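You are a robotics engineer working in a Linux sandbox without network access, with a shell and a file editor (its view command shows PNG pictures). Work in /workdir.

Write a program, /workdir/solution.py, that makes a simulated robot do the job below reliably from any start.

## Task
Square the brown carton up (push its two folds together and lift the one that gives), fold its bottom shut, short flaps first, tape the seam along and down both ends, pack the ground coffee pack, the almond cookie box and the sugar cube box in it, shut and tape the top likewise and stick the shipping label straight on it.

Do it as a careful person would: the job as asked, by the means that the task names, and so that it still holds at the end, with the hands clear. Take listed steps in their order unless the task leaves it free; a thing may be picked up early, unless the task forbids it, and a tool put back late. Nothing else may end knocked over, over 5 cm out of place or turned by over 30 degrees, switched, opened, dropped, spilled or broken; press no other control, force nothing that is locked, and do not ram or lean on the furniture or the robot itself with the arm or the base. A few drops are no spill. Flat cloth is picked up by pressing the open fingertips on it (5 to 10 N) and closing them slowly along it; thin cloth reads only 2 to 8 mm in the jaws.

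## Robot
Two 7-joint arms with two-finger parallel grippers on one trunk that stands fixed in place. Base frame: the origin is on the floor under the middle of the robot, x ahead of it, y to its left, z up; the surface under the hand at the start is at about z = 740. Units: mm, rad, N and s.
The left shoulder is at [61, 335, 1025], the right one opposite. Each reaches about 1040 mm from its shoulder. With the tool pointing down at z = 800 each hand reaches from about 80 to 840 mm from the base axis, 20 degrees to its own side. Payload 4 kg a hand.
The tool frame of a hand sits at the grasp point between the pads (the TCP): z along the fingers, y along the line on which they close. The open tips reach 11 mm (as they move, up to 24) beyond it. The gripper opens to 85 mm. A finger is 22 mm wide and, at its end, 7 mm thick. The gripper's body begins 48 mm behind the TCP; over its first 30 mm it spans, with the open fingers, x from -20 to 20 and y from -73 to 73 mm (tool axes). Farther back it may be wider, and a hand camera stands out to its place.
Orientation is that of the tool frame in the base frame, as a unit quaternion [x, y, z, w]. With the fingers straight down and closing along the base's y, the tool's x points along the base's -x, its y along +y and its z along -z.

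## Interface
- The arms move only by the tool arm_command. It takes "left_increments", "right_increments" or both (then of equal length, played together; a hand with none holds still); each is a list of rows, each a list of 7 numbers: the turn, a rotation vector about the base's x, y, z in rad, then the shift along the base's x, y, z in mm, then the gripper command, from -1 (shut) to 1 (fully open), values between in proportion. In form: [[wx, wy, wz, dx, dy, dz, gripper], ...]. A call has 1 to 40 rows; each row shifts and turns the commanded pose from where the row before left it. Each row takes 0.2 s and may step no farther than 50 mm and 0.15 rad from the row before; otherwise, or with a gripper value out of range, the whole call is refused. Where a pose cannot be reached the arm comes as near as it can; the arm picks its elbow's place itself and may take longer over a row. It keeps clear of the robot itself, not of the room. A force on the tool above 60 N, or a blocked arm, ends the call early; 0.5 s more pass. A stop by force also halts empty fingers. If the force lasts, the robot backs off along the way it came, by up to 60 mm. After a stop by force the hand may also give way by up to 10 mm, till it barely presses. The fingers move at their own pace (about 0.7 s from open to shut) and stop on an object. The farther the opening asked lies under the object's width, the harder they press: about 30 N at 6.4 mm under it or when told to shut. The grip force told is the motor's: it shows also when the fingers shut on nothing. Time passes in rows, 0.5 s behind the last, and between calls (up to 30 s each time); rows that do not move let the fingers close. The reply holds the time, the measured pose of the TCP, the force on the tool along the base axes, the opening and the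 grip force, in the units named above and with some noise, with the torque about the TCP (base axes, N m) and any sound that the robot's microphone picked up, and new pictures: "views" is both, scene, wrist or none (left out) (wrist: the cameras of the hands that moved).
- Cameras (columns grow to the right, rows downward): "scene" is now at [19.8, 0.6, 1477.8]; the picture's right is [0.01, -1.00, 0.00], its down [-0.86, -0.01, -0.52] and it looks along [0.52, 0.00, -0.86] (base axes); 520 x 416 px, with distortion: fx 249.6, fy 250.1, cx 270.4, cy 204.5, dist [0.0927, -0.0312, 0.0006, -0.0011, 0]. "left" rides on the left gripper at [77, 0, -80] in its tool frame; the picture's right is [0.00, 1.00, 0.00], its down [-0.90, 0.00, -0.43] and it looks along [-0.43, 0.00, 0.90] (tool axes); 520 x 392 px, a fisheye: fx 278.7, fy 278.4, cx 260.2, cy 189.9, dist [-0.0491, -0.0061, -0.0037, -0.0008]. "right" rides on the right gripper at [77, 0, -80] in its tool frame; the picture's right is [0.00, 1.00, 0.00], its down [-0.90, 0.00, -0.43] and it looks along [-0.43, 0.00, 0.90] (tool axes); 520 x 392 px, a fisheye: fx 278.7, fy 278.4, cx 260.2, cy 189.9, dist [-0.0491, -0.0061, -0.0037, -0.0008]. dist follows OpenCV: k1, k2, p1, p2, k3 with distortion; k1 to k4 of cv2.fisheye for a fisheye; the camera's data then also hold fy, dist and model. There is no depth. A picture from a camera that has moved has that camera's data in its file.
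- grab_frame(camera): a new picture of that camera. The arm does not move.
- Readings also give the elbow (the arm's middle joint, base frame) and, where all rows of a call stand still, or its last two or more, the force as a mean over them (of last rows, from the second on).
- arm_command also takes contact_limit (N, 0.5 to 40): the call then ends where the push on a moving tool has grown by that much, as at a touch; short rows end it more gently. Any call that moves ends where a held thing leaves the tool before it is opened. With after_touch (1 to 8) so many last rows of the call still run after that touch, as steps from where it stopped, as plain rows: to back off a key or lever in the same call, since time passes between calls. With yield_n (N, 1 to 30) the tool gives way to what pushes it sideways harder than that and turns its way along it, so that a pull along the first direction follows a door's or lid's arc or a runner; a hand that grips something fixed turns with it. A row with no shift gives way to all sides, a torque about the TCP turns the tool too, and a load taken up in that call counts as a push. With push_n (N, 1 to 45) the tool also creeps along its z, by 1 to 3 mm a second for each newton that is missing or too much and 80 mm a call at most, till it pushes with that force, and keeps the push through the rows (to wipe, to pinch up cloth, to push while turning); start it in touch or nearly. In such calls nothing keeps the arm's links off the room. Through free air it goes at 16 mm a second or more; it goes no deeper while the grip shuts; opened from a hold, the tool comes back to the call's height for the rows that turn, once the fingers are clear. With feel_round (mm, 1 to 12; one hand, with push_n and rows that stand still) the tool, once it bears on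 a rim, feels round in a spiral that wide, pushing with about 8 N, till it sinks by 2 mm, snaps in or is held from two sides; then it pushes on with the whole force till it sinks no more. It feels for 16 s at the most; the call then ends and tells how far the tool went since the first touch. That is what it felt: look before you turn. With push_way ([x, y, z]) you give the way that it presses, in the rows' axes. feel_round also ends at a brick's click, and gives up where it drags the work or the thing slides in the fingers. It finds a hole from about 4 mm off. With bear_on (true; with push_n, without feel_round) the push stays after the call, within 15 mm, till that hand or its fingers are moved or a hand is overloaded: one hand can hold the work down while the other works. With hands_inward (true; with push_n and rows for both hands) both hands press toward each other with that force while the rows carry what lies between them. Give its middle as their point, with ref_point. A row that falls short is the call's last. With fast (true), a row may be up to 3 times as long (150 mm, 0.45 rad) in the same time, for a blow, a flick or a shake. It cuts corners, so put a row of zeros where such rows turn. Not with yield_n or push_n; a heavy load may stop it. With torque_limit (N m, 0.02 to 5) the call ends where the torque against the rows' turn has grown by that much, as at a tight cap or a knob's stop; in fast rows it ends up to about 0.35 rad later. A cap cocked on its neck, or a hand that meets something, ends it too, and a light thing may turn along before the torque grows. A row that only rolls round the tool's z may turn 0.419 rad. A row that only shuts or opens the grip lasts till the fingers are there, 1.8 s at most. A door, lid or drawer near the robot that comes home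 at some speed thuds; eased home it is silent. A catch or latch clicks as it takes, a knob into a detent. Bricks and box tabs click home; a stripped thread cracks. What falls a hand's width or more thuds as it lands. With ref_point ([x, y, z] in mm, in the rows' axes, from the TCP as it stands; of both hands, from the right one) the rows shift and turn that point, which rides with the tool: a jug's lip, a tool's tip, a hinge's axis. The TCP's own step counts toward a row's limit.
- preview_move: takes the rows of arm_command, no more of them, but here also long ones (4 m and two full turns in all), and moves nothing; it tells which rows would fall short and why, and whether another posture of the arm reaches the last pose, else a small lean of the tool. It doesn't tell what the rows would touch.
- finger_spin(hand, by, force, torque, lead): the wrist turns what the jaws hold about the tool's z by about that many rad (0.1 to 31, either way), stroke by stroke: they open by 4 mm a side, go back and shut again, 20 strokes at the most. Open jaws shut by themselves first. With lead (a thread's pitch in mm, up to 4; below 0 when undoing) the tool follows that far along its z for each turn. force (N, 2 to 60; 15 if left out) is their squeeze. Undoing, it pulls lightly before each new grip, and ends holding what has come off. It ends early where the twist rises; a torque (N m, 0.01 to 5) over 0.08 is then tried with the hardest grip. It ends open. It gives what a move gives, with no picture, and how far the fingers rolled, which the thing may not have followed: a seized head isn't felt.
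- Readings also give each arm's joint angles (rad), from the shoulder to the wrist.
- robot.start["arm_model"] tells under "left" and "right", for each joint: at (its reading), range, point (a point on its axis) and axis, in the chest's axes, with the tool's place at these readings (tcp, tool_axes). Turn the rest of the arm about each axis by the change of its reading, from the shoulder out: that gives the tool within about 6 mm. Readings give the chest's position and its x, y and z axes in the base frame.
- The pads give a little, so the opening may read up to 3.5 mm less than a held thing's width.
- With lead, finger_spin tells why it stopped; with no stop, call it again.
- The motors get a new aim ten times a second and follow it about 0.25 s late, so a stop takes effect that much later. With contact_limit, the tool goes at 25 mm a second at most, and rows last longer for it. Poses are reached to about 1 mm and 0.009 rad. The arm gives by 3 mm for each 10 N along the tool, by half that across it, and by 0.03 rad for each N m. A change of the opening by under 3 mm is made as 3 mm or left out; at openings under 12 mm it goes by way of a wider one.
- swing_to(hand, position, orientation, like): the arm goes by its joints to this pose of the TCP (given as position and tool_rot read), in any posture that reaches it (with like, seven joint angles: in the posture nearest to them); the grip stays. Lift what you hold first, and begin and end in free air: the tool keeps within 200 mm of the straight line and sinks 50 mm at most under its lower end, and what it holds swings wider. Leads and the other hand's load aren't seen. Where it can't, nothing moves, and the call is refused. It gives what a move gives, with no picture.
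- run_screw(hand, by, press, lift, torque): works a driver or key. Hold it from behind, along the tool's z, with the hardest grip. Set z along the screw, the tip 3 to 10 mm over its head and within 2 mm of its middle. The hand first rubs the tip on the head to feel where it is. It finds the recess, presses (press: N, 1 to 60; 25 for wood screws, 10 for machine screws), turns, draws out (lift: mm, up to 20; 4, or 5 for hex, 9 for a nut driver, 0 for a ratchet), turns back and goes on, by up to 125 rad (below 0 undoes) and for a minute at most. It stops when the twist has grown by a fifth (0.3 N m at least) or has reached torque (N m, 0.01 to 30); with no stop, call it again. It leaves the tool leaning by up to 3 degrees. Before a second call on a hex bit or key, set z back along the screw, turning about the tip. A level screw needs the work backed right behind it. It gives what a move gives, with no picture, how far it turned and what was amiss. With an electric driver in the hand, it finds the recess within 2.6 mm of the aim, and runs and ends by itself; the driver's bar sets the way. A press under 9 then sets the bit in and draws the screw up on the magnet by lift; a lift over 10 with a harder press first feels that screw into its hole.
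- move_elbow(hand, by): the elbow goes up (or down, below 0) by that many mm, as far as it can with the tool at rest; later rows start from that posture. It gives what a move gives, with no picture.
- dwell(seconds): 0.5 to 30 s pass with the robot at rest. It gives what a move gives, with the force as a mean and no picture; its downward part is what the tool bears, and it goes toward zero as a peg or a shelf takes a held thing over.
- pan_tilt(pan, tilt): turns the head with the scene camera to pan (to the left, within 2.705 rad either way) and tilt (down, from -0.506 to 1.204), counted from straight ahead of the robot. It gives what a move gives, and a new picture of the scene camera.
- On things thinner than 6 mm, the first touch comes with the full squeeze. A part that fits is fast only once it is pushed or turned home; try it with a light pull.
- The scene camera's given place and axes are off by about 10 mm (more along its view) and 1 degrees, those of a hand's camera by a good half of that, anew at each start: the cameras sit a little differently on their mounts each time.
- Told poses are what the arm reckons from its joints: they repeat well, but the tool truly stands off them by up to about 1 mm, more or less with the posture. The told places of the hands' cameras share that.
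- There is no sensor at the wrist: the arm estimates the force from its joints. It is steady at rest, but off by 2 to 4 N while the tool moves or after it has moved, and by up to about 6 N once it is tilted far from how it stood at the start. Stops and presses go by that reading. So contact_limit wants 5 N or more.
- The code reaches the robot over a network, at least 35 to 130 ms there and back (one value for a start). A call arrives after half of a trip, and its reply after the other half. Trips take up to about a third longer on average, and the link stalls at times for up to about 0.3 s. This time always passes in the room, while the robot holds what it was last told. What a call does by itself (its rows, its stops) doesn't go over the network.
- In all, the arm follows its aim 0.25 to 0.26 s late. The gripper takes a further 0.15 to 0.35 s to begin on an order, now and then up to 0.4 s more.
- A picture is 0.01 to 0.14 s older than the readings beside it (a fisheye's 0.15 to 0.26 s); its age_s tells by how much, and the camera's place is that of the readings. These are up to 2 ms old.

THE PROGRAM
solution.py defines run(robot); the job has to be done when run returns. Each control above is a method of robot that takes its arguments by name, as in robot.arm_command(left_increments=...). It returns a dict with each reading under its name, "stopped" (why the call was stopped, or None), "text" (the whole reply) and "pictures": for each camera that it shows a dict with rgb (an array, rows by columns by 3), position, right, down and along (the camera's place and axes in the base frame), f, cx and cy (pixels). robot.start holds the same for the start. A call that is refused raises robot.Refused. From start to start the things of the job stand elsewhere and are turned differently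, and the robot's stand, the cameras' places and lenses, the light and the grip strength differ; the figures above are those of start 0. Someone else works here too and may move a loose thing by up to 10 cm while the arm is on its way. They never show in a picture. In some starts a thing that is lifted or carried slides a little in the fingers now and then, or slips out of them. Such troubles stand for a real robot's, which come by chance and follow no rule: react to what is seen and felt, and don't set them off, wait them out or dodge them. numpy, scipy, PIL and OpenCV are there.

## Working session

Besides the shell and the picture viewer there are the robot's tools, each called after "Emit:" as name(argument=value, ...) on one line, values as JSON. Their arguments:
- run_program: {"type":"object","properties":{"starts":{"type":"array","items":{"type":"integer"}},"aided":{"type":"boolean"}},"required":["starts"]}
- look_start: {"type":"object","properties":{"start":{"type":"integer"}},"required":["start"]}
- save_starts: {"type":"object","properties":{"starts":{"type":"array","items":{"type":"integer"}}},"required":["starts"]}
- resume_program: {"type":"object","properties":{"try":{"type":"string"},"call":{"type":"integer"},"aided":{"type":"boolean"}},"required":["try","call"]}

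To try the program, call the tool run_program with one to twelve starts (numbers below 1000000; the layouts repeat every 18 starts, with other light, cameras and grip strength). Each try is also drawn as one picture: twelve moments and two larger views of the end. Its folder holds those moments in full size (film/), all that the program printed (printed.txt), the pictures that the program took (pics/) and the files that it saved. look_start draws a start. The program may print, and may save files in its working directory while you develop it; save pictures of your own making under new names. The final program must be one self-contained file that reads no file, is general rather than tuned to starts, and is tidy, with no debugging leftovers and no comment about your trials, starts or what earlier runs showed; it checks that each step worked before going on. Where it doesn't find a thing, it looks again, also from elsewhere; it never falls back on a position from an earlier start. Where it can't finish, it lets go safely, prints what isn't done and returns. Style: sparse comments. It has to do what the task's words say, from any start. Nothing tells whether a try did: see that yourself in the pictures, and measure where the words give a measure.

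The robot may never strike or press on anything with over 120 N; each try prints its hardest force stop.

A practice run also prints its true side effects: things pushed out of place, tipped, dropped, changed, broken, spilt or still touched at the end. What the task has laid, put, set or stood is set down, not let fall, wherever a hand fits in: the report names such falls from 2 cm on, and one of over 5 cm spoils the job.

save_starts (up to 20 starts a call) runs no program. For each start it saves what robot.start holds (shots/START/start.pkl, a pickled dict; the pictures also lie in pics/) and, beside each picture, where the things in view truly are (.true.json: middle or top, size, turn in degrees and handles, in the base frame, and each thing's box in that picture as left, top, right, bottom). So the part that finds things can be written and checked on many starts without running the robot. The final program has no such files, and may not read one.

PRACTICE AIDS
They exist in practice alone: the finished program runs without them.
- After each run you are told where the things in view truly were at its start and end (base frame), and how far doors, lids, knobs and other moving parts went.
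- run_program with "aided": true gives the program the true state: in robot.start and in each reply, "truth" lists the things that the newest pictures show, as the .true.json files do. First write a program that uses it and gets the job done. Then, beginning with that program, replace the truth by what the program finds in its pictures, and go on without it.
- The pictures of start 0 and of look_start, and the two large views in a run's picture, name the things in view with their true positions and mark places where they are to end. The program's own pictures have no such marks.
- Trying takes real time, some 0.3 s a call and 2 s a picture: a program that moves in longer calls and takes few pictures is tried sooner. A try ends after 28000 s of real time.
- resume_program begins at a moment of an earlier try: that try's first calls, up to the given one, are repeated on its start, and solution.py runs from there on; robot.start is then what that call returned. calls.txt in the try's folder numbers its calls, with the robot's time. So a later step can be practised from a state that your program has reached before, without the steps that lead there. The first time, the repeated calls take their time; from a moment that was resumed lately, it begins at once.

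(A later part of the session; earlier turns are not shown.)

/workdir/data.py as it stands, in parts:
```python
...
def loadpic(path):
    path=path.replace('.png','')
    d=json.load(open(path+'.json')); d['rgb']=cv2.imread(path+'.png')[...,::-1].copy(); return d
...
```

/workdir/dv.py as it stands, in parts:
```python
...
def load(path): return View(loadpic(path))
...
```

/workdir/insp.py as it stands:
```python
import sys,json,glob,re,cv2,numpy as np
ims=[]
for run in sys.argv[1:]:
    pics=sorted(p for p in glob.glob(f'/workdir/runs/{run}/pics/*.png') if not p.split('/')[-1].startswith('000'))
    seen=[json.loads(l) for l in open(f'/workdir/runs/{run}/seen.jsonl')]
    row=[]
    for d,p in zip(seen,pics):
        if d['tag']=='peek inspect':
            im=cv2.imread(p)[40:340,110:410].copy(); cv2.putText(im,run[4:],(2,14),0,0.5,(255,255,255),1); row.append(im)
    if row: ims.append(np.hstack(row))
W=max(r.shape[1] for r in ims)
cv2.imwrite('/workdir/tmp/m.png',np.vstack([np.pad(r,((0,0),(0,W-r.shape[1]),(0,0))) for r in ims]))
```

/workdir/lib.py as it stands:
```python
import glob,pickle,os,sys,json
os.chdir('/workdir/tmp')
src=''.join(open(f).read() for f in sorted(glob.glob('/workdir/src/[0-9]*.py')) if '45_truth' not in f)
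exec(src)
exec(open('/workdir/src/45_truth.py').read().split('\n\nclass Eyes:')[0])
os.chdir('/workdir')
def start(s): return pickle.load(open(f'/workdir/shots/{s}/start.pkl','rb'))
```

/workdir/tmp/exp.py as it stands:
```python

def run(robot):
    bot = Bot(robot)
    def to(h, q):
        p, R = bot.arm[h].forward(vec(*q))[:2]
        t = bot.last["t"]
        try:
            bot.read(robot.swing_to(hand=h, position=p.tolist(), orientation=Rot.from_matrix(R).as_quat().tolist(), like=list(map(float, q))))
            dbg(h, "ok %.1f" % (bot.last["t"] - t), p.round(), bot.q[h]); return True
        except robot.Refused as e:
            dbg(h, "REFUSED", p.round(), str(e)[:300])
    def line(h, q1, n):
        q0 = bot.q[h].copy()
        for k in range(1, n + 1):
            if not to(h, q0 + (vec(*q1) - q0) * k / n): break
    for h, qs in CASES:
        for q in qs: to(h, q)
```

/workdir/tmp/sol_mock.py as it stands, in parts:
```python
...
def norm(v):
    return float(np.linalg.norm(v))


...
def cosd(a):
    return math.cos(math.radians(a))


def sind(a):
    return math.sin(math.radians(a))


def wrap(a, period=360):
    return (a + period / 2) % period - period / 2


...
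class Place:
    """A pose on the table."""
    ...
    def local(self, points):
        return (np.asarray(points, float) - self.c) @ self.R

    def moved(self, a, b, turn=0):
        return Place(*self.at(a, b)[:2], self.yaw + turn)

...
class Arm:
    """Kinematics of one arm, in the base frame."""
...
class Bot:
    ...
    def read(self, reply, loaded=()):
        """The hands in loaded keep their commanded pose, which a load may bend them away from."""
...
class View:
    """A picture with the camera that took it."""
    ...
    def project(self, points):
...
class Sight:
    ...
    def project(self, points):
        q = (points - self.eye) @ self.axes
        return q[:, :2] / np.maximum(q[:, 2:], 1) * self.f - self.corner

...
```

View /workdir/tmp/m.png

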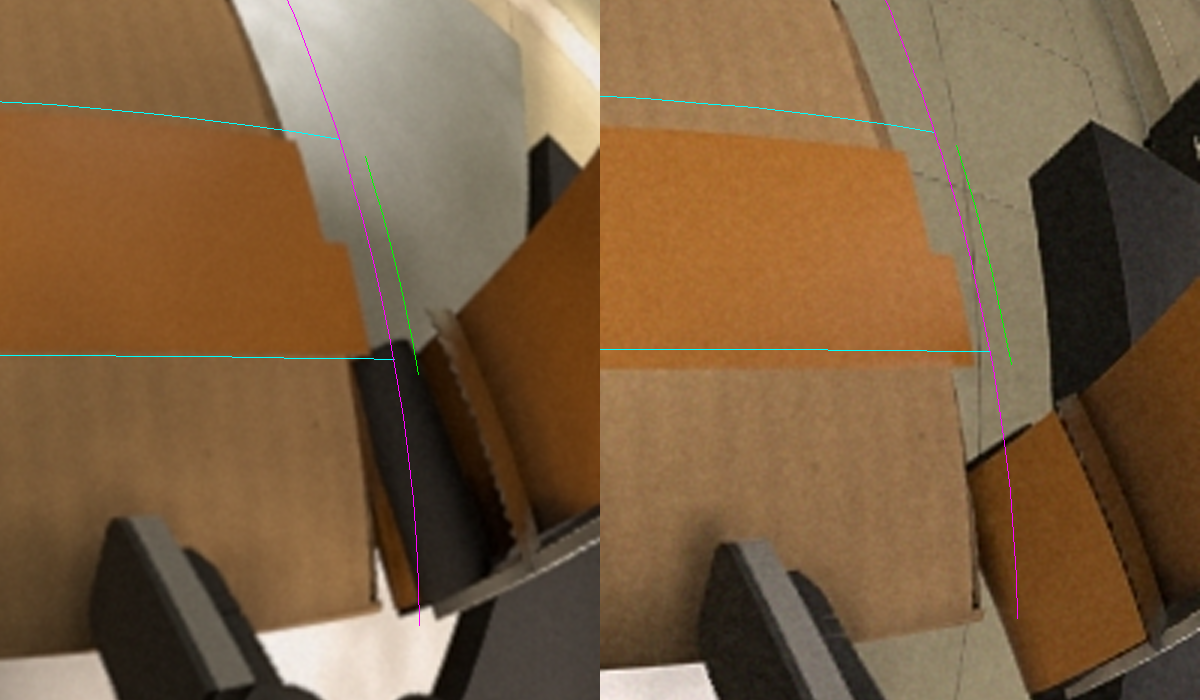

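```bash
cd /workdir; cat > tmp/g2.py <<'E'
exec(open('/workdir/data.py').read())
for run in ('043_start200','043_start206','043_start201','043_start205'):
    seen=[json.loads(l) for l in open(f'/workdir/runs/{run}/seen.jsonl')]
    for d in seen:
        if d['tag'] in('peek side','peek cut','peek failed') and 'red tape gun' in d['truth'] and 'brown carton' in d['truth']:
            t=d['truth']['red tape gun']; c=d['truth']['brown carton']; b=Place(*c['centre'][:2],wrap(c['yaw'],180)).moved(0,-72)
            C,H=b.local(t['centre']),b.local(t['handles'][0])
            print(run[4:],d['call'],d['tag'],d['cam'],'centre',C,'handle',H,'side slope %.1f'%math.degrees(math.asin((C-H)[1]/norm(C-H))),t['yaw'],t['tilt'])
E
python3 tmp/g2.py
```

```text
start200 134 peek side left centre [ 93.7    1.77 334.  ] handle [ 57.47   2.41 422.  ] side slope -0.4 27.0 90
start200 153 peek cut scene centre [-187.3     4.32  273.  ] handle [-256.74    2.79  337.  ] side slope 0.9 31.0 92
start200 330 peek side left centre [101.65   0.42 265.  ] handle [ 64.44   0.62 353.  ] side slope -0.1 31.0 90
start200 358 peek failed scene centre [-207.04   10.91  211.  ] handle [-292.8   -13.39  243.  ] side slope 14.9 49.0 98
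start200 359 peek failed left centre [-207.04   10.91  211.  ] handle [-292.8   -13.39  243.  ] side slope 14.9 49.0 98
start200 360 peek failed right centre [-207.04   10.91  211.  ] handle [-292.8   -13.39  243.  ] side slope 14.9 49.0 98
start206 135 peek side left centre [ 95.04   3.21 334.  ] handle [ 58.35   2.92 422.  ] side slope 0.2 15.0 90
start206 147 peek cut scene centre [-185.81    1.23  271.  ] handle [-256.1    3.9  335. ] side slope -1.6 15.0 89
start206 304 peek side left centre [100.4    1.55 265.  ] handle [ 62.56   0.75 353.  ] side slope 0.5 11.0 90
start206 332 peek failed scene centre [-207.17   12.44  211.  ] handle [-291.13  -21.16  240.  ] side slope 20.7 36.0 101
start206 333 peek failed left centre [-207.17   12.44  211.  ] handle [-291.13  -21.16  240.  ] side slope 20.7 36.0 101
start206 334 peek failed right centre [-207.17   12.44  211.  ] handle [-291.13  -21.16  240.  ] side slope 20.7 36.0 101
start201 119 peek side left centre [ 94.16   2.25 334.  ] handle [ 56.8    1.91 422.  ] side slope 0.2 14.0 90
start201 138 peek cut scene centre [-188.79    8.58  273.  ] handle [-258.85   10.98  338.  ] side slope -1.4 14.0 90
start201 311 peek side left centre [ 99.04  -0.22 265.  ] handle [ 62.36  -0.23 353.  ] side slope 0.0 12.0 90
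start201 339 peek failed scene centre [-209.37   19.94  196.  ] handle [-296.1   47.5  226. ] side slope -16.7 -2.0 85
start201 340 peek failed left centre [-209.37   19.94  197.  ] handle [-296.1   47.5  226. ] side slope -16.8 -2.0 85
start201 341 peek failed right centre [-209.37   19.94  197.  ] handle [-296.1   47.5  226. ] side slope -16.8 -2.0 85
start205 127 peek side left centre [ 94.45   1.29 334.  ] handle [ 58.06   1.96 422.  ] side slope -0.4 15.0 90
start205 137 peek cut scene centre [-185.22    3.15  274.  ] handle [-255.14    3.61  337.  ] side slope -0.3 17.0 90
start205 280 peek side left centre [ 99.95   0.7  265.  ] handle [ 63.56   0.1  353.  ] side slope 0.4 17.0 90
start205 315 peek failed scene centre [-204.63   12.51  215.  ] handle [-280.34  -39.8   236.  ] side slope 33.7 51.0 104
start205 316 peek failed left centre [-204.63   12.51  215.  ] handle [-280.34  -39.8   236.  ] side slope 33.7 51.0 104
start205 317 peek failed right centre [-203.43   13.26  215.  ] handle [-279.36  -40.03  236.  ] side slope 34.1 51.0 105
```

```bash
cd /workdir; python3 insp.py 043_start199 043_start202 043_start207; cp tmp/m.png tmp/m1.png; python3 insp.py 043_start200 043_start201 043_start205 043_start206; python3 -c "
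import cv2,numpy as np
a=cv2.imread('/workdir/tmp/m1.png');b=cv2.imread('/workdir/tmp/m.png');b=np.vstack([np.hstack([b[:300],b[300:600]]),np.hstack([b[600:900],b[900:]])]);cv2.imwrite('/workdir/tmp/m.png',np.vstack([a,b]))"
```

```text
(no output)
```

View /workdir/tmp/m.png

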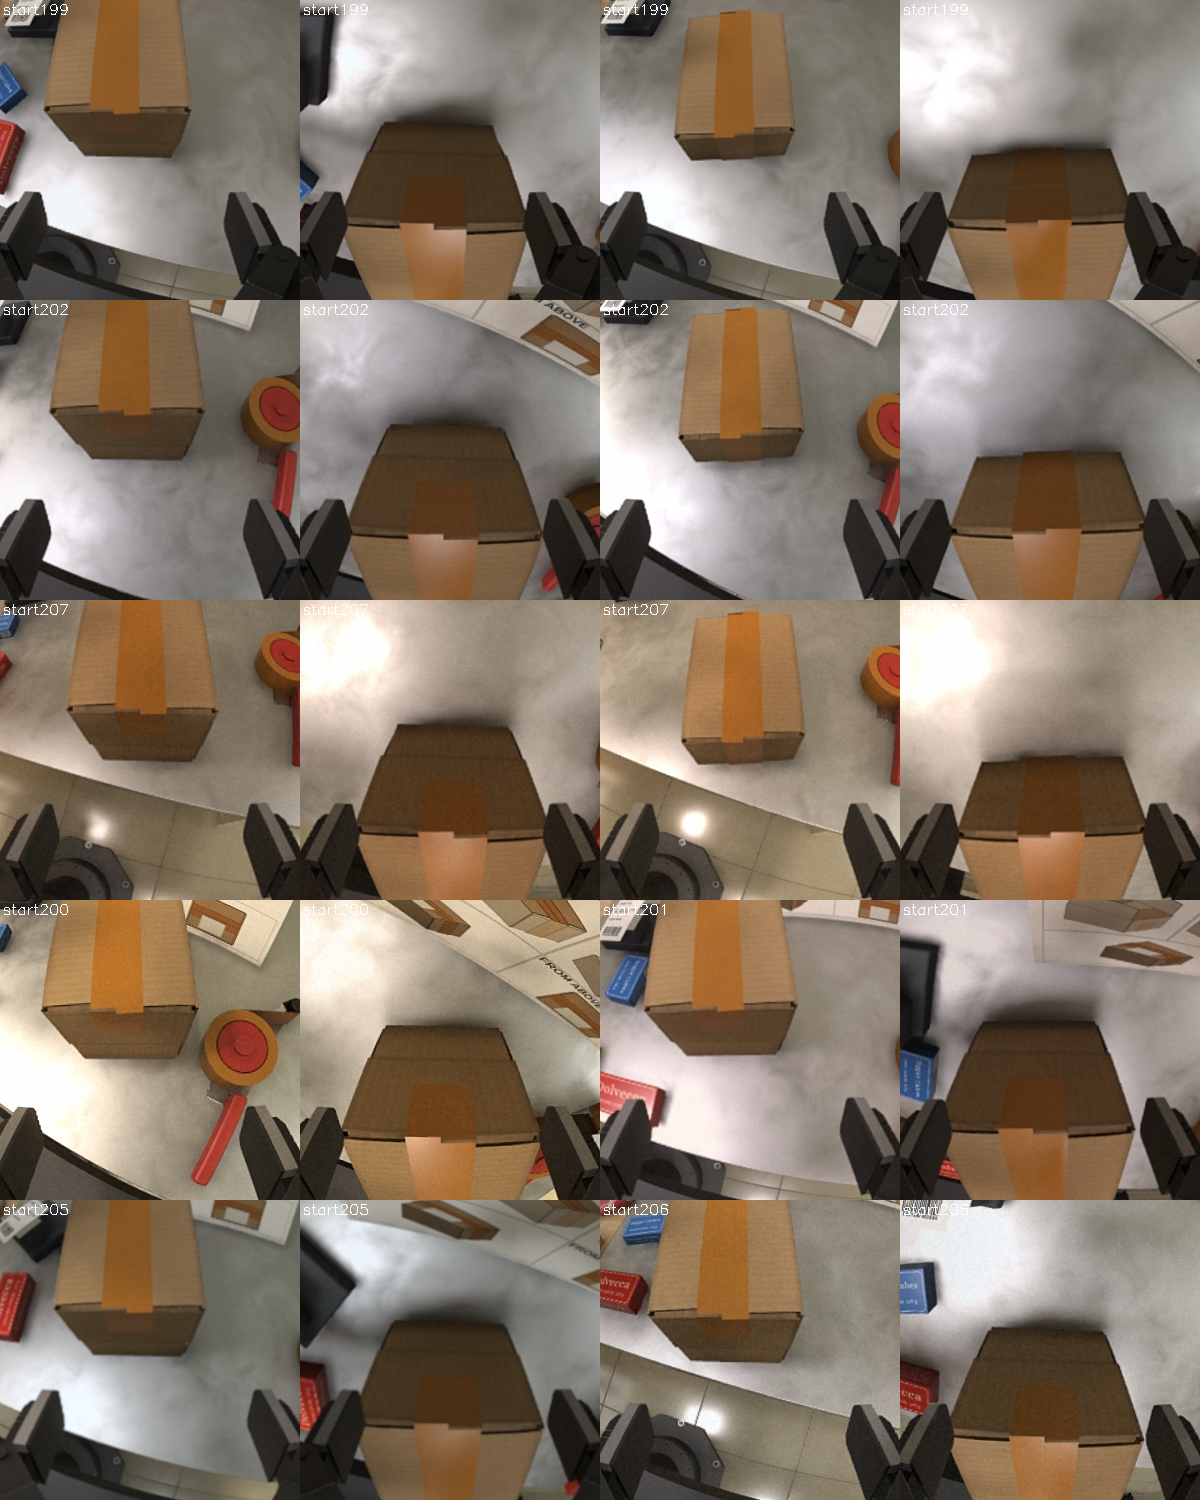

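```bash
cd /workdir; cat > tmp/sh.py <<'E'
exec(open('/workdir/data.py').read())
import pickle
st=pickle.load(open(glob.glob('/workdir/shots/*/start.pkl')[0],'rb'))
a=Arm(st,'right'); print(a.point.round(),a.axis.round(2),a.at)
ims=[]
for run in ('043_start206','043_start200'):
    pics=sorted((p for p in glob.glob(f'/workdir/runs/{run}/pics/*_scene.png')),key=lambda p:int(p.split('/')[-1].split('_')[0]))
    v=View(loadpic(pics[-2]))
    im=cv2.resize(v.rgb[...,::-1],None,fx=3,fy=3,interpolation=cv2.INTER_CUBIC)
    for z,col in ((950,(255,0,0)),(1025,(0,255,0)),(1100,(0,0,255))):
        P=np.array([(61+60*cosd(t),-335+60*sind(t),z) for t in range(0,361,10)])
        cv2.polylines(im,[np.int32(v.project(P)*3+1)],False,col,1)
    ims.append(im[600:,960:])
cv2.imwrite('/workdir/tmp/m.png',np.hstack(ims))
E
python3 tmp/sh.py
```

```text
[[  60. -330.  897.]
 [  65. -327. 1025.]
 [ 136. -442. 1186.]
 [ 199. -556. 1352.]
 [ 348. -411. 1373.]
 [ 425. -339. 1381.]
 [ 425. -339. 1214.]] [[ 0.    0.    1.  ]
 [-0.87 -0.49  0.  ]
 [-0.31  0.56 -0.77]
 [-0.57  0.54  0.62]
 [-0.73 -0.68 -0.08]
 [-0.68  0.73 -0.  ]
 [-0.   -0.    1.  ]] [ 2.08 -0.7   1.34  1.66  0.68  1.65  2.39]
```

View /workdir/tmp/m.png

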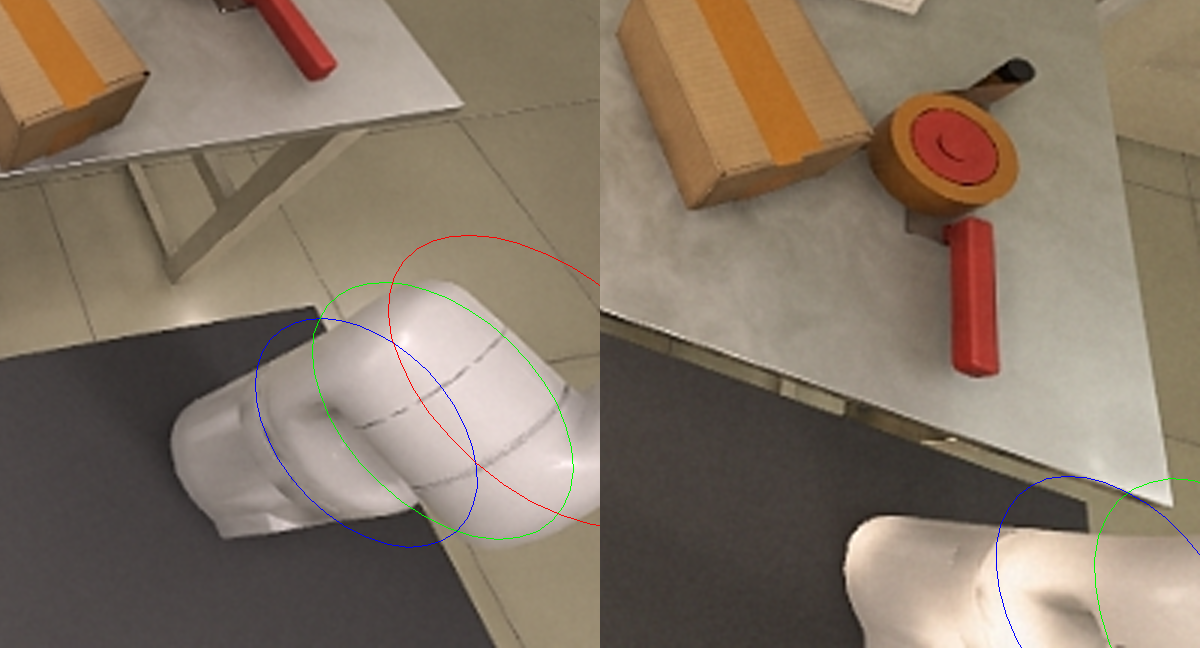

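```bash
cd /workdir; for s in 207 201; do awk '/^== 9 /{p=1} p' runs/043_start$s/log.txt | grep "roller\|SHORT" | sed -n 8,18p | cut -c1-100; echo; done; echo 202; awk '/^== 10 /{p=1} p' runs/043_start202/log.txt | grep -v "^        q" | cut -c1-150 | tail -42
```

```text
   roller 80.6 0.8 116.3 lean -12.3  aim 80.0 113.0  F [3.5 0.2 7. ]
   roller 78.5 1.0 116.4 lean -12.3  aim 78.0 113.0  F [3.6 0.5 7.4]
   roller 77.8 0.9 116.3 lean -12.4  aim 76.0 111.9  F [ 4.  -0.3  9.1]
   roller -93.7 -0.1 112.5 lean -62.7  aim -96.0 111.9  F [ 0.5 -0.3  5.8]
   roller -118.3 -0.3 98.6 lean -60.8  aim -117.0 105.0  F [2.3 0.3 2. ]
   roller -114.3 -1.2 98.6 lean -60.6  aim -113.0 105.0  F [-0.3  0.1  1.8]
   roller -113.3 -0.1 97.7 lean -60.1  aim -110.0 105.0  F [-4.  -0.9  2.2]
   roller -112.3 -0.0 96.5 lean -60.0  aim -108.5 105.0  F [-4.  -0.3  2. ]
   roller -111.5 0.0 57.5 lean -60.0  aim -107.5 66.0  F [-3.6  0.5  3. ]
   roller -109.5 -2.0 62.0 lean -47.0  aim -107.5 66.0  F [-3.3  0.7  1. ]
   roller -133.0 -2.3 62.3 lean -38.1  aim -135.0 64.0  F [ 0.4  0.5 -1.7]

   roller 76.4 -0.1 115.7 lean -12.4  aim 76.0 111.2  F [0.9 0.1 5.6]
   roller -95.5 1.1 111.1 lean -62.2  aim -96.0 111.2  F [-0.5 -0.6 -0.6]
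   roller -117.6 0.5 104.5 lean -62.0  aim -117.0 105.0  F [-1.3  0.3 -3.4]
   roller -112.1 0.8 105.6 lean -62.3  aim -113.0 105.0  F [-2.2 -0.4 -3.6]
   roller -110.3 2.1 107.1 lean -62.6  aim -110.0 105.0  F [-5.3 -0.3 -1.2]
   roller -109.9 3.1 107.2 lean -62.2  aim -107.0 105.0  F [-8.7 -1.2  0.9]
   roller -109.6 3.9 107.5 lean -62.3  aim -105.5 105.0  F [-10.3  -1.2   2.2]
   roller -108.8 4.7 108.0 lean -62.2  aim -104.0 105.0  F [-11.4  -0.9   2.4]
   roller -106.7 4.0 108.0 lean -62.3  aim -102.5 105.0  F [-10.4  -0.7   2.4]
   roller -106.4 4.3 108.3 lean -62.2  aim -101.0 105.0  F [-11.4  -0.7   2.6]
   roller -105.8 6.2 108.3 lean -62.2  aim -99.5 105.0  F [-13.2  -0.6   4.5]

202
#342 take_label:1941 t=689 |l 491,154,820 F-1,-0,3 w0 |r 450,-500,1060 F-1,-2,0 w85
#343 take_label:1942 t=690 |l 491,153,839 F-2,-2,1 w0 |r 450,-500,1060 F-1,-2,0 w85
#344 take_label:1943 t=692 |l 472,150,944 F-3,-1,0 w0 |r 450,-500,1060 F-2,0,1 w85
#345 take_label:1944 t=695 |l 376,-156,946 F-2,-2,-1 w0 |r 450,-500,1060 F-2,0,2 w85
#346 take_label:1946 t=697 |l 382,-164,897 F-1,-0,-0 w0 |r 450,-500,1060 F-2,-0,1 w85
#347 take_label:1947 t=700 |l 382,-164,896 F-2,-1,1 w0 |r 411,-187,1012 F-2,-1,2 w85
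   found label 436 -169 27.5 q 0.32 ERR -1.7 -0.7 1.5
#349 label:1963 t=703 |l 382,-164,896 F-2,0,0 w0 |r 489,-201,956 F-4,-1,2 w0
#350 label:1964 t=705 |l 383,-156,866 F-2,-1,1 w0 |r 489,-200,956 F-4,-1,2 w0
   T label down c=418,-134,792 yaw=27.0 tilt=90 bt=90 bw=92 ft=90 lt=90 lw=88 rt=90 rw=88 label@8,38,115,-1,16
#352 label:1966 t=706 |l 384,-156,866 F-1,-1,0 w0 |r 465,-156,902 F-3,-1,1 w0
#353 label:1967 t=709 |l 383,-156,866 F-4,-2,1 w0 |r 466,-156,872 F-3,-1,3 w0 STOP row 9 (right hand): touch
#354 label:1968 t=710 |l 383,-156,870 F-2,-1,-1 w16 |r 465,-156,872 F-3,-0,2 w0
#355 label:1969 t=712 |l 348,-174,869 F-1,0,0 w16 |r 465,-156,872 F-4,-0,2 w0
   T label free c=418,-134,792 yaw=27.0 tilt=90 bt=90 bw=92 ft=90 lt=90 lw=88 rt=90 rw=88 label@-32,40,113,1,11
#357 label:1971 t=714 |l 361,-167,929 F-1,-2,-1 w16 |r 465,-157,917 F-3,2,1 w0
#358 label:1972 t=718 |l 365,18,982 F-1,-1,0 w16 |r 465,-156,916 F-1,-0,-1 w0
#359 label:1975 t=721 |l 365,19,982 F1,-2,0 w16 |r 468,-145,881 F-2,0,0 w26
#360 label:1976 t=722 |l 365,19,982 F0,-3,1 w16 |r 468,-145,868 F-2,-2,4 w26 STOP row 5 (right hand): touch
#361 label:1977 t=724 |l 365,19,982 F0,-3,0 w16 |r 469,-146,899 F-1,-1,-1 w26
#362 label:1975 t=725 |l 365,19,982 F0,0,0 w16 |r 436,-162,882 F-2,-1,2 w26
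#363 label:1976 t=727 |l 365,19,982 F-0,0,-0 w16 |r 437,-162,868 F-3,-1,2 w26 STOP row 5 (right hand): touch
#364 label:1977 t=728 |l 365,19,982 F-0,0,-0 w16 |r 437,-163,899 F-0,-3,-2 w26
#365 label:1975 t=729 |l 365,19,982 F-1,-0,-1 w16 |r 404,-179,882 F-2,-1,1 w26
#366 label:1976 t=731 |l 365,19,982 F-1,0,-1 w16 |r 404,-179,868 F-1,-0,3 w26 STOP row 5 (right hand): touch
#367 label:1977 t=732 |l 365,19,982 F-1,0,-1 w16 |r 405,-180,899 F-0,0,1 w26
#368 label:1978 t=734 |l 365,19,982 F-2,-2,-1 w16 |r 407,-179,972 F-2,-2,1 w85
   found label 446 -172 31.9 q -2.00 ERR 212.3 -6.5 -77.1
   T label end c=418,-134,792 yaw=27.0 tilt=90 bt=90 bw=92 ft=90 lt=90 lw=88 rt=90 rw=88
   posture left 0.09 -> 0.31 [-1.01  0.61 -1.5   1.55  0.6   1.54 -0.5 ]
#371 label:1981 t=735 |l 365,19,1090 F2,2,0 w16 |r 406,-178,1030 F-0,-2,0 w85
#372 label:1981 t=745 |l 450,380,1090 F2,-2,-1 w16 |r 406,-178,1030 F-0,-1,-0 w85
#373 label:1981 t=748 |l 450,380,1090 F1,-1,-0 w16 |r 450,-498,1060 F-1,-1,-0 w85
#374 label:1981 t=750 |l 450,380,1060 F-1,-1,0 w85 |r 450,-500,1060 F-1,-2,1 w85
FAILED the label doesn't lie straight on the carton | run:2017 label:1983
   T failed c=418,-134,792 yaw=27.0 tilt=90 bt=90 bw=92 ft=90 lt=90 lw=88 rt=90
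   T failed c=418,-134,792 yaw=27.0 tilt=90 bt=90 bw=92 ft=90 lt=90 lw=88 rt=90
   T failed c=418,-134,792 yaw=27.0 tilt=90 bt=90 bw=92 ft=90 lt=90 lw=88 rt=90
#378 let_go:1998 t=752 |l 450,380,1090 F0,-2,0 w85 |r 450,-500,1060 F-1,-2,1 w85
#379 let_go:1998 t=753 |l 450,380,1090 F0,-2,-0 w85 |r 449,-500,1090 F-3,-2,2 w85
#380 let_go:2001 t=754 |l 450,380,1060 F1,-1,0 w85 |r 449,-500,1060 F-1,-1,1 w85
   T end c=418,-134,792 yaw=27.0 tilt=90 bt=90 bw=92 ft=90 lt=90 lw=88 rt=90
```

```bash
cd /workdir; awk '/^== 1 /{p=1} p' runs/043_start203/log.txt | grep -v "^        q" | cut -c1-140 | head -70
```

```text
== 1 squaring the carton  call 17 t=31 
   try 593 -140 -78 cost 21 ease 0.49
#18 slide:1522 t=39 |l 588,-138,876 F-3,-1,2 w0 |r 623,-317,874 F0,0,0 w0
   found flat carton 568 -166 -58.5 q 0.96 ERR -0.1 1.5 0.5
#21 slide:1525 t=46 |l 588,-134,790 F-2,0,-0 w0 |r 620,-314,789 F-1,-0,1 w0
#22 slide:1526 t=47 |l 588,-134,775 F-2,1,8 w0 |r 620,-315,776 F-3,-1,10 w0
#23 slide:1527 t=49 |l 619,-118,775 F-2,-2,6 w0 |r 595,-300,776 F1,-3,9 w0
#24 slide:1528 t=50 |l 620,-117,876 F-0,0,-0 w0 |r 591,-297,874 F-0,1,-1 w0
   found flat carton 593 -142 -77.3 q 0.95 ERR -8.3 35.2 -18.3
   try 593 -142 -77 cost 6 ease 0.42
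#27 take_folds:1546 t=60 |l 567,-25,848 F-2,-1,-0 w50 |r 652,-401,851 F1,0,1 w50
   found flat carton 626 -279 103.4 q 0.87 ERR 126.7 -7.2 -17.6
   try 603 -142 -84 cost 35 ease 0.50
#30 slide:1522 t=73 |l 690,-196,878 F-2,1,0 w0 |r 520,-216,874 F-0,1,0 w0
   found flat carton 592 -142 -76.7 q 0.97 ERR -8.5 34.8 -17.7
   try 592 -142 -77 cost 8 ease 0.37
#33 take_folds:1546 t=85 |l 565,-26,849 F-3,-0,-0 w50 |r 654,-401,850 F-1,-0,0 w50
   found flat carton 626 -279 103.4 q 0.87 ERR 126.0 -7.1 -17.6
   try 602 -141 -84 cost 35 ease 0.50
#36 slide:1522 t=98 |l 690,-196,877 F-2,1,2 w0 |r 520,-216,874 F-1,0,0 w0
   found flat carton 592 -142 -76.6 q 0.97 ERR -8.5 34.8 -17.6
   try 592 -142 -77 cost 8 ease 0.37
#39 take_folds:1546 t=110 |l 565,-25,849 F-2,1,-0 w50 |r 655,-401,850 F1,0,-0 w50
   found flat carton 627 -279 103.6 q 0.87 ERR 126.7 -6.5 -17.4
FAILED the flat carton can't be taken by its folds | run:2017 square:1576 open_folds:1562 take_folds:1555
   T failed bb=0 bt=0 bw=178 fb=0 ft=0 lb=0 lt=0 lw=2
   T failed bb=0 bt=0 bw=178 fb=0 ft=0 lb=0 lt=0 lw=2
   T failed bb=0 bt=0 bw=178 fb=0 ft=0 lb=0 lt=0 lw=2
#45 let_go:1998 t=116 |l 561,-22,1090 F-1,-2,0 w50 |r 654,-401,850 F1,0,-0 w50
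#46 let_go:1998 t=118 |l 561,-23,1090 F-2,-2,-2 w50 |r 643,-398,1090 F-1,1,-1 w50
   posture right 0.04 -> 0.37 [-1.2   0.7  -1.5   1.45  0.7   1.62 -0.25]
#47 let_go:2001 t=119 |l 561,-23,1090 F-2,-2,-2 w50 |r 643,-398,1090 F-0,1,-0 w50
#48 let_go:2001 t=122 |l 449,379,1060 F-2,-1,-0 w85 |r 643,-398,1090 F0,1,-0 w50
#49 let_go:2001 t=128 |l 449,379,1060 F-1,-1,1 w85 |r 450,-500,1090 F-0,1,0 w50
#50 let_go:2001 t=129 |l 449,379,1060 F-2,0,1 w85 |r 450,-500,1060 F-0,0,0 w85
   T end bb=0 bw=178
```

```bash
cd /workdir; for s in 199 207; do awk '/^== 10 /{p=1} p' runs/043_start$s/log.txt | grep -v "^        q" | grep -A7 "found label.*q 0.[2-6]" | cut -c1-150 | head -8; done; python3 pic.py 043_start202 "^label<take" "label down" "label free" 043_start199 "^label<take" "label down" "label free"
```

```text
   found label 453 -219 16.9 q 0.59 ERR -2.0 0.1 0.9
#348 label:1963 t=693 |l 401,-205,896 F-0,-2,0 w0 |r 500,-259,956 F0,0,0 w0
#349 label:1964 t=694 |l 404,-197,866 F0,-2,2 w0 |r 500,-259,957 F0,0,0 w0
   T label down c=443,-181,792 yaw=18.0 tilt=90 bt=90 bw=93 ft=90 lt=90 lw=87 rt=90 rw=87 label@7,36,115,-1,14
#351 label:1966 t=696 |l 404,-197,866 F1,-2,1 w0 |r 484,-210,902 F0,1,-1 w0
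#352 label:1967 t=698 |l 404,-197,866 F0,-1,1 w0 |r 485,-211,871 F-1,-1,0 w0 STOP row 9 (right hand): touch
#353 label:1968 t=699 |l 404,-197,870 F1,-1,0 w16 |r 485,-211,871 F-1,-1,0 w0
#354 label:1969 t=701 |l 365,-209,869 F3,-2,1 w16 |r 485,-211,871 F-1,-1,0 w0
   found label 521 -159 21.8 q 0.64 ERR -2.3 -1.4 1.8
#340 label:1963 t=671 |l 467,-144,896 F-2,-2,0 w0 |r 569,-194,956 F2,1,3 w0
#341 label:1964 t=673 |l 468,-131,866 F-1,-1,0 w0 |r 569,-194,957 F2,1,3 w0
   T label down c=508,-118,792 yaw=20.0 tilt=90 bt=90 bw=93 ft=90 lt=90 lw=87 rt=90 rw=87 label@7,36,115,0,14
#343 label:1966 t=675 |l 468,-132,866 F-1,-0,-0 w0 |r 550,-146,902 F1,-1,2 w0
#344 label:1967 t=678 |l 467,-131,866 F-1,-0,-1 w0 |r 550,-146,872 F2,-0,2 w0 STOP row 9 (right hand): touch
#345 label:1968 t=679 |l 469,-132,869 F-1,-2,0 w16 |r 550,-146,872 F2,0,2 w0
#346 label:1969 t=681 |l 430,-146,869 F-0,-2,0 w16 |r 550,-146,872 F2,0,2 w0
```

View /workdir/tmp/m.png

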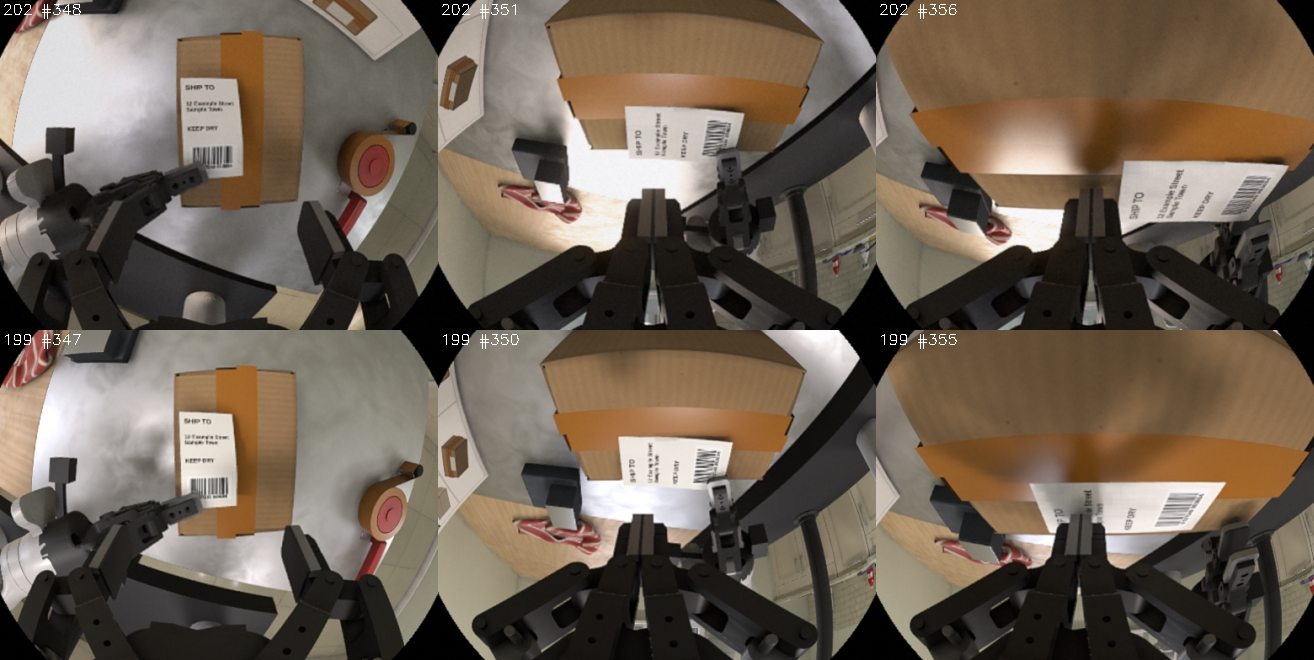

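```bash
cd /workdir; cat ed.py; cat mockall.sh; cat exp.py; awk '/^== 9 /{p=1} p' runs/043_start207/log.txt | grep -A2 "tape_near_end\|tape:18" | cut -c1-170 | sed -n 12,32p
```

```text
def sub(f,*pairs):
    p='/workdir/src/'+f; s=open(p).read()
    for a,b in zip(pairs[::2],pairs[1::2]):
        assert a in s,(f,a)
        s=s.replace(a,b)
    open(p,'w').write(s)
#!/bin/bash
cd /workdir; python3 mk.py truth out=tmp/sol_mock.py >/dev/null || exit
(python3 mock.py ${1:-35} 0 2 4 6 8 10 12 14 16 > tmp/k1 2>&1 & python3 mock.py ${2:-0} 1 3 5 7 9 11 13 15 17 > tmp/k2 2>&1; wait); cat tmp/k1 tmp/k2 | sed -e 's/left/L/g;s/right/R/g' -e 's/ calls=[0-9]* cpu=[0-9]*//' | grep -v '^ *$' | cut -c1-200
"""exp.py FILE : solution.py = dev build + FILE (which defines run)"""
import sys,subprocess
subprocess.run(['python3','/workdir/mk.py','out=/workdir/tmp/base.py']+sys.argv[2:])
open('/workdir/solution.py','w').write(open('/workdir/tmp/base.py').read()+'\n\nwhole = run\n'+open(sys.argv[1]).read())
#294 tape:1827 t=584 |l 514,-121,859 F-1,3,19 w86 |r 297,-266,969 F1,-0,6 w23 heard=rip
        q 0.07,0.92,-0.84,1.78,1.46,0.15,-0.65 e390,314,1285 g1 | -0.74,0.64,0.26,2.41,-0.86,1.49,1.19 e243,-504,1361 g22
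   roller -93.7 -0.1 112.5 lean -62.7  aim -96.0 111.9  F [ 0.5 -0.3  5.8]
#295 tape_near_end:1807 t=587 |l 514,-121,859 F-1,3,19 w86 |r 278,-273,960 F2,1,2 w22
        q 0.07,0.92,-0.84,1.78,1.46,0.15,-0.65 e390,314,1285 g0 | -0.78,0.65,0.29,2.42,-0.80,1.46,1.21 e239,-514,1358 g22
   roller -118.3 -0.3 98.6 lean -60.8  aim -117.0 105.0  F [2.3 0.3 2. ]
--
#300 tape_near_end:1810 t=596 |l 515,-121,859 F-0,2,19 w86 |r 318,-260,957 F-3,-0,1 w22
        q 0.07,0.92,-0.84,1.78,1.46,0.14,-0.65 e390,314,1285 g0 | -0.56,0.55,0.29,2.33,-0.90,1.44,0.80 e246,-452,1382 g22
   roller -109.5 -2.0 62.0 lean -47.0  aim -107.5 66.0  F [-3.3  0.7  1. ]
#301 tape:1830 t=598 |l 515,-121,859 F-0,2,19 w86 |r 320,-260,974 F0,1,-2 w22
        q 0.07,0.92,-0.84,1.78,1.46,0.15,-0.65 e390,314,1285 g1 | -0.47,0.46,0.31,2.27,-0.85,1.47,0.52 e225,-420,1402 g22
   roller -133.0 -2.3 62.3 lean -38.1  aim -135.0 64.0  F [ 0.4  0.5 -1.7]
--
#303 tape:1832 t=601 |l 515,-121,859 F1,2,19 w86 |r 468,-386,1058 F1,2,-2 w22 heard=snap
        q 0.07,0.91,-0.83,1.78,1.46,0.14,-0.66 e390,313,1286 g1 | -0.47,0.63,0.30,1.42,-0.83,1.92,-0.15 e280,-450,1363 g22
   roller -77.8 -170.9 129.0 lean -25.1  aim -80.0 130.0  F [ 1.6  1.  -1.9]
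#304 tape:1834 t=602 |l 488,-44,965 F2,-0,-0 w85 |r 468,-387,1058 F1,1,-0 w22
        q -0.32,0.85,-1.33,1.88,1.08,0.46,-0.24 e353,437,1307 g0 | -0.47,0.63,0.30,1.42,-0.83,1.92,-0.15 e280,-450,1363 g22
#305 return_gun:1752 t=605 |l 488,-45,965 F0,-1,-1 w85 |r 583,-448,1016 F1,1,-4 w22
--
```

```bash
cd /workdir; python3 pic.py 043_start199 "inspect:2:190,140,330,220" "inspect:0:150,130,320,220" "inspect:3:150,170,370,300" 043_start207 "inspect:2:190,150,330,230" "inspect:0:170,130,340,220" 043_start202 "inspect:2:190,150,330,230"; python3 -c "
import cv2,numpy as np
a=cv2.imread('/workdir/tmp/m.png'); a=np.clip((a/255.)**0.7*330,0,255).astype('uint8'); cv2.imwrite('/workdir/tmp/m.png',cv2.resize(a,None,fx=0.7,fy=0.7))"
```

```text
(no output)
```

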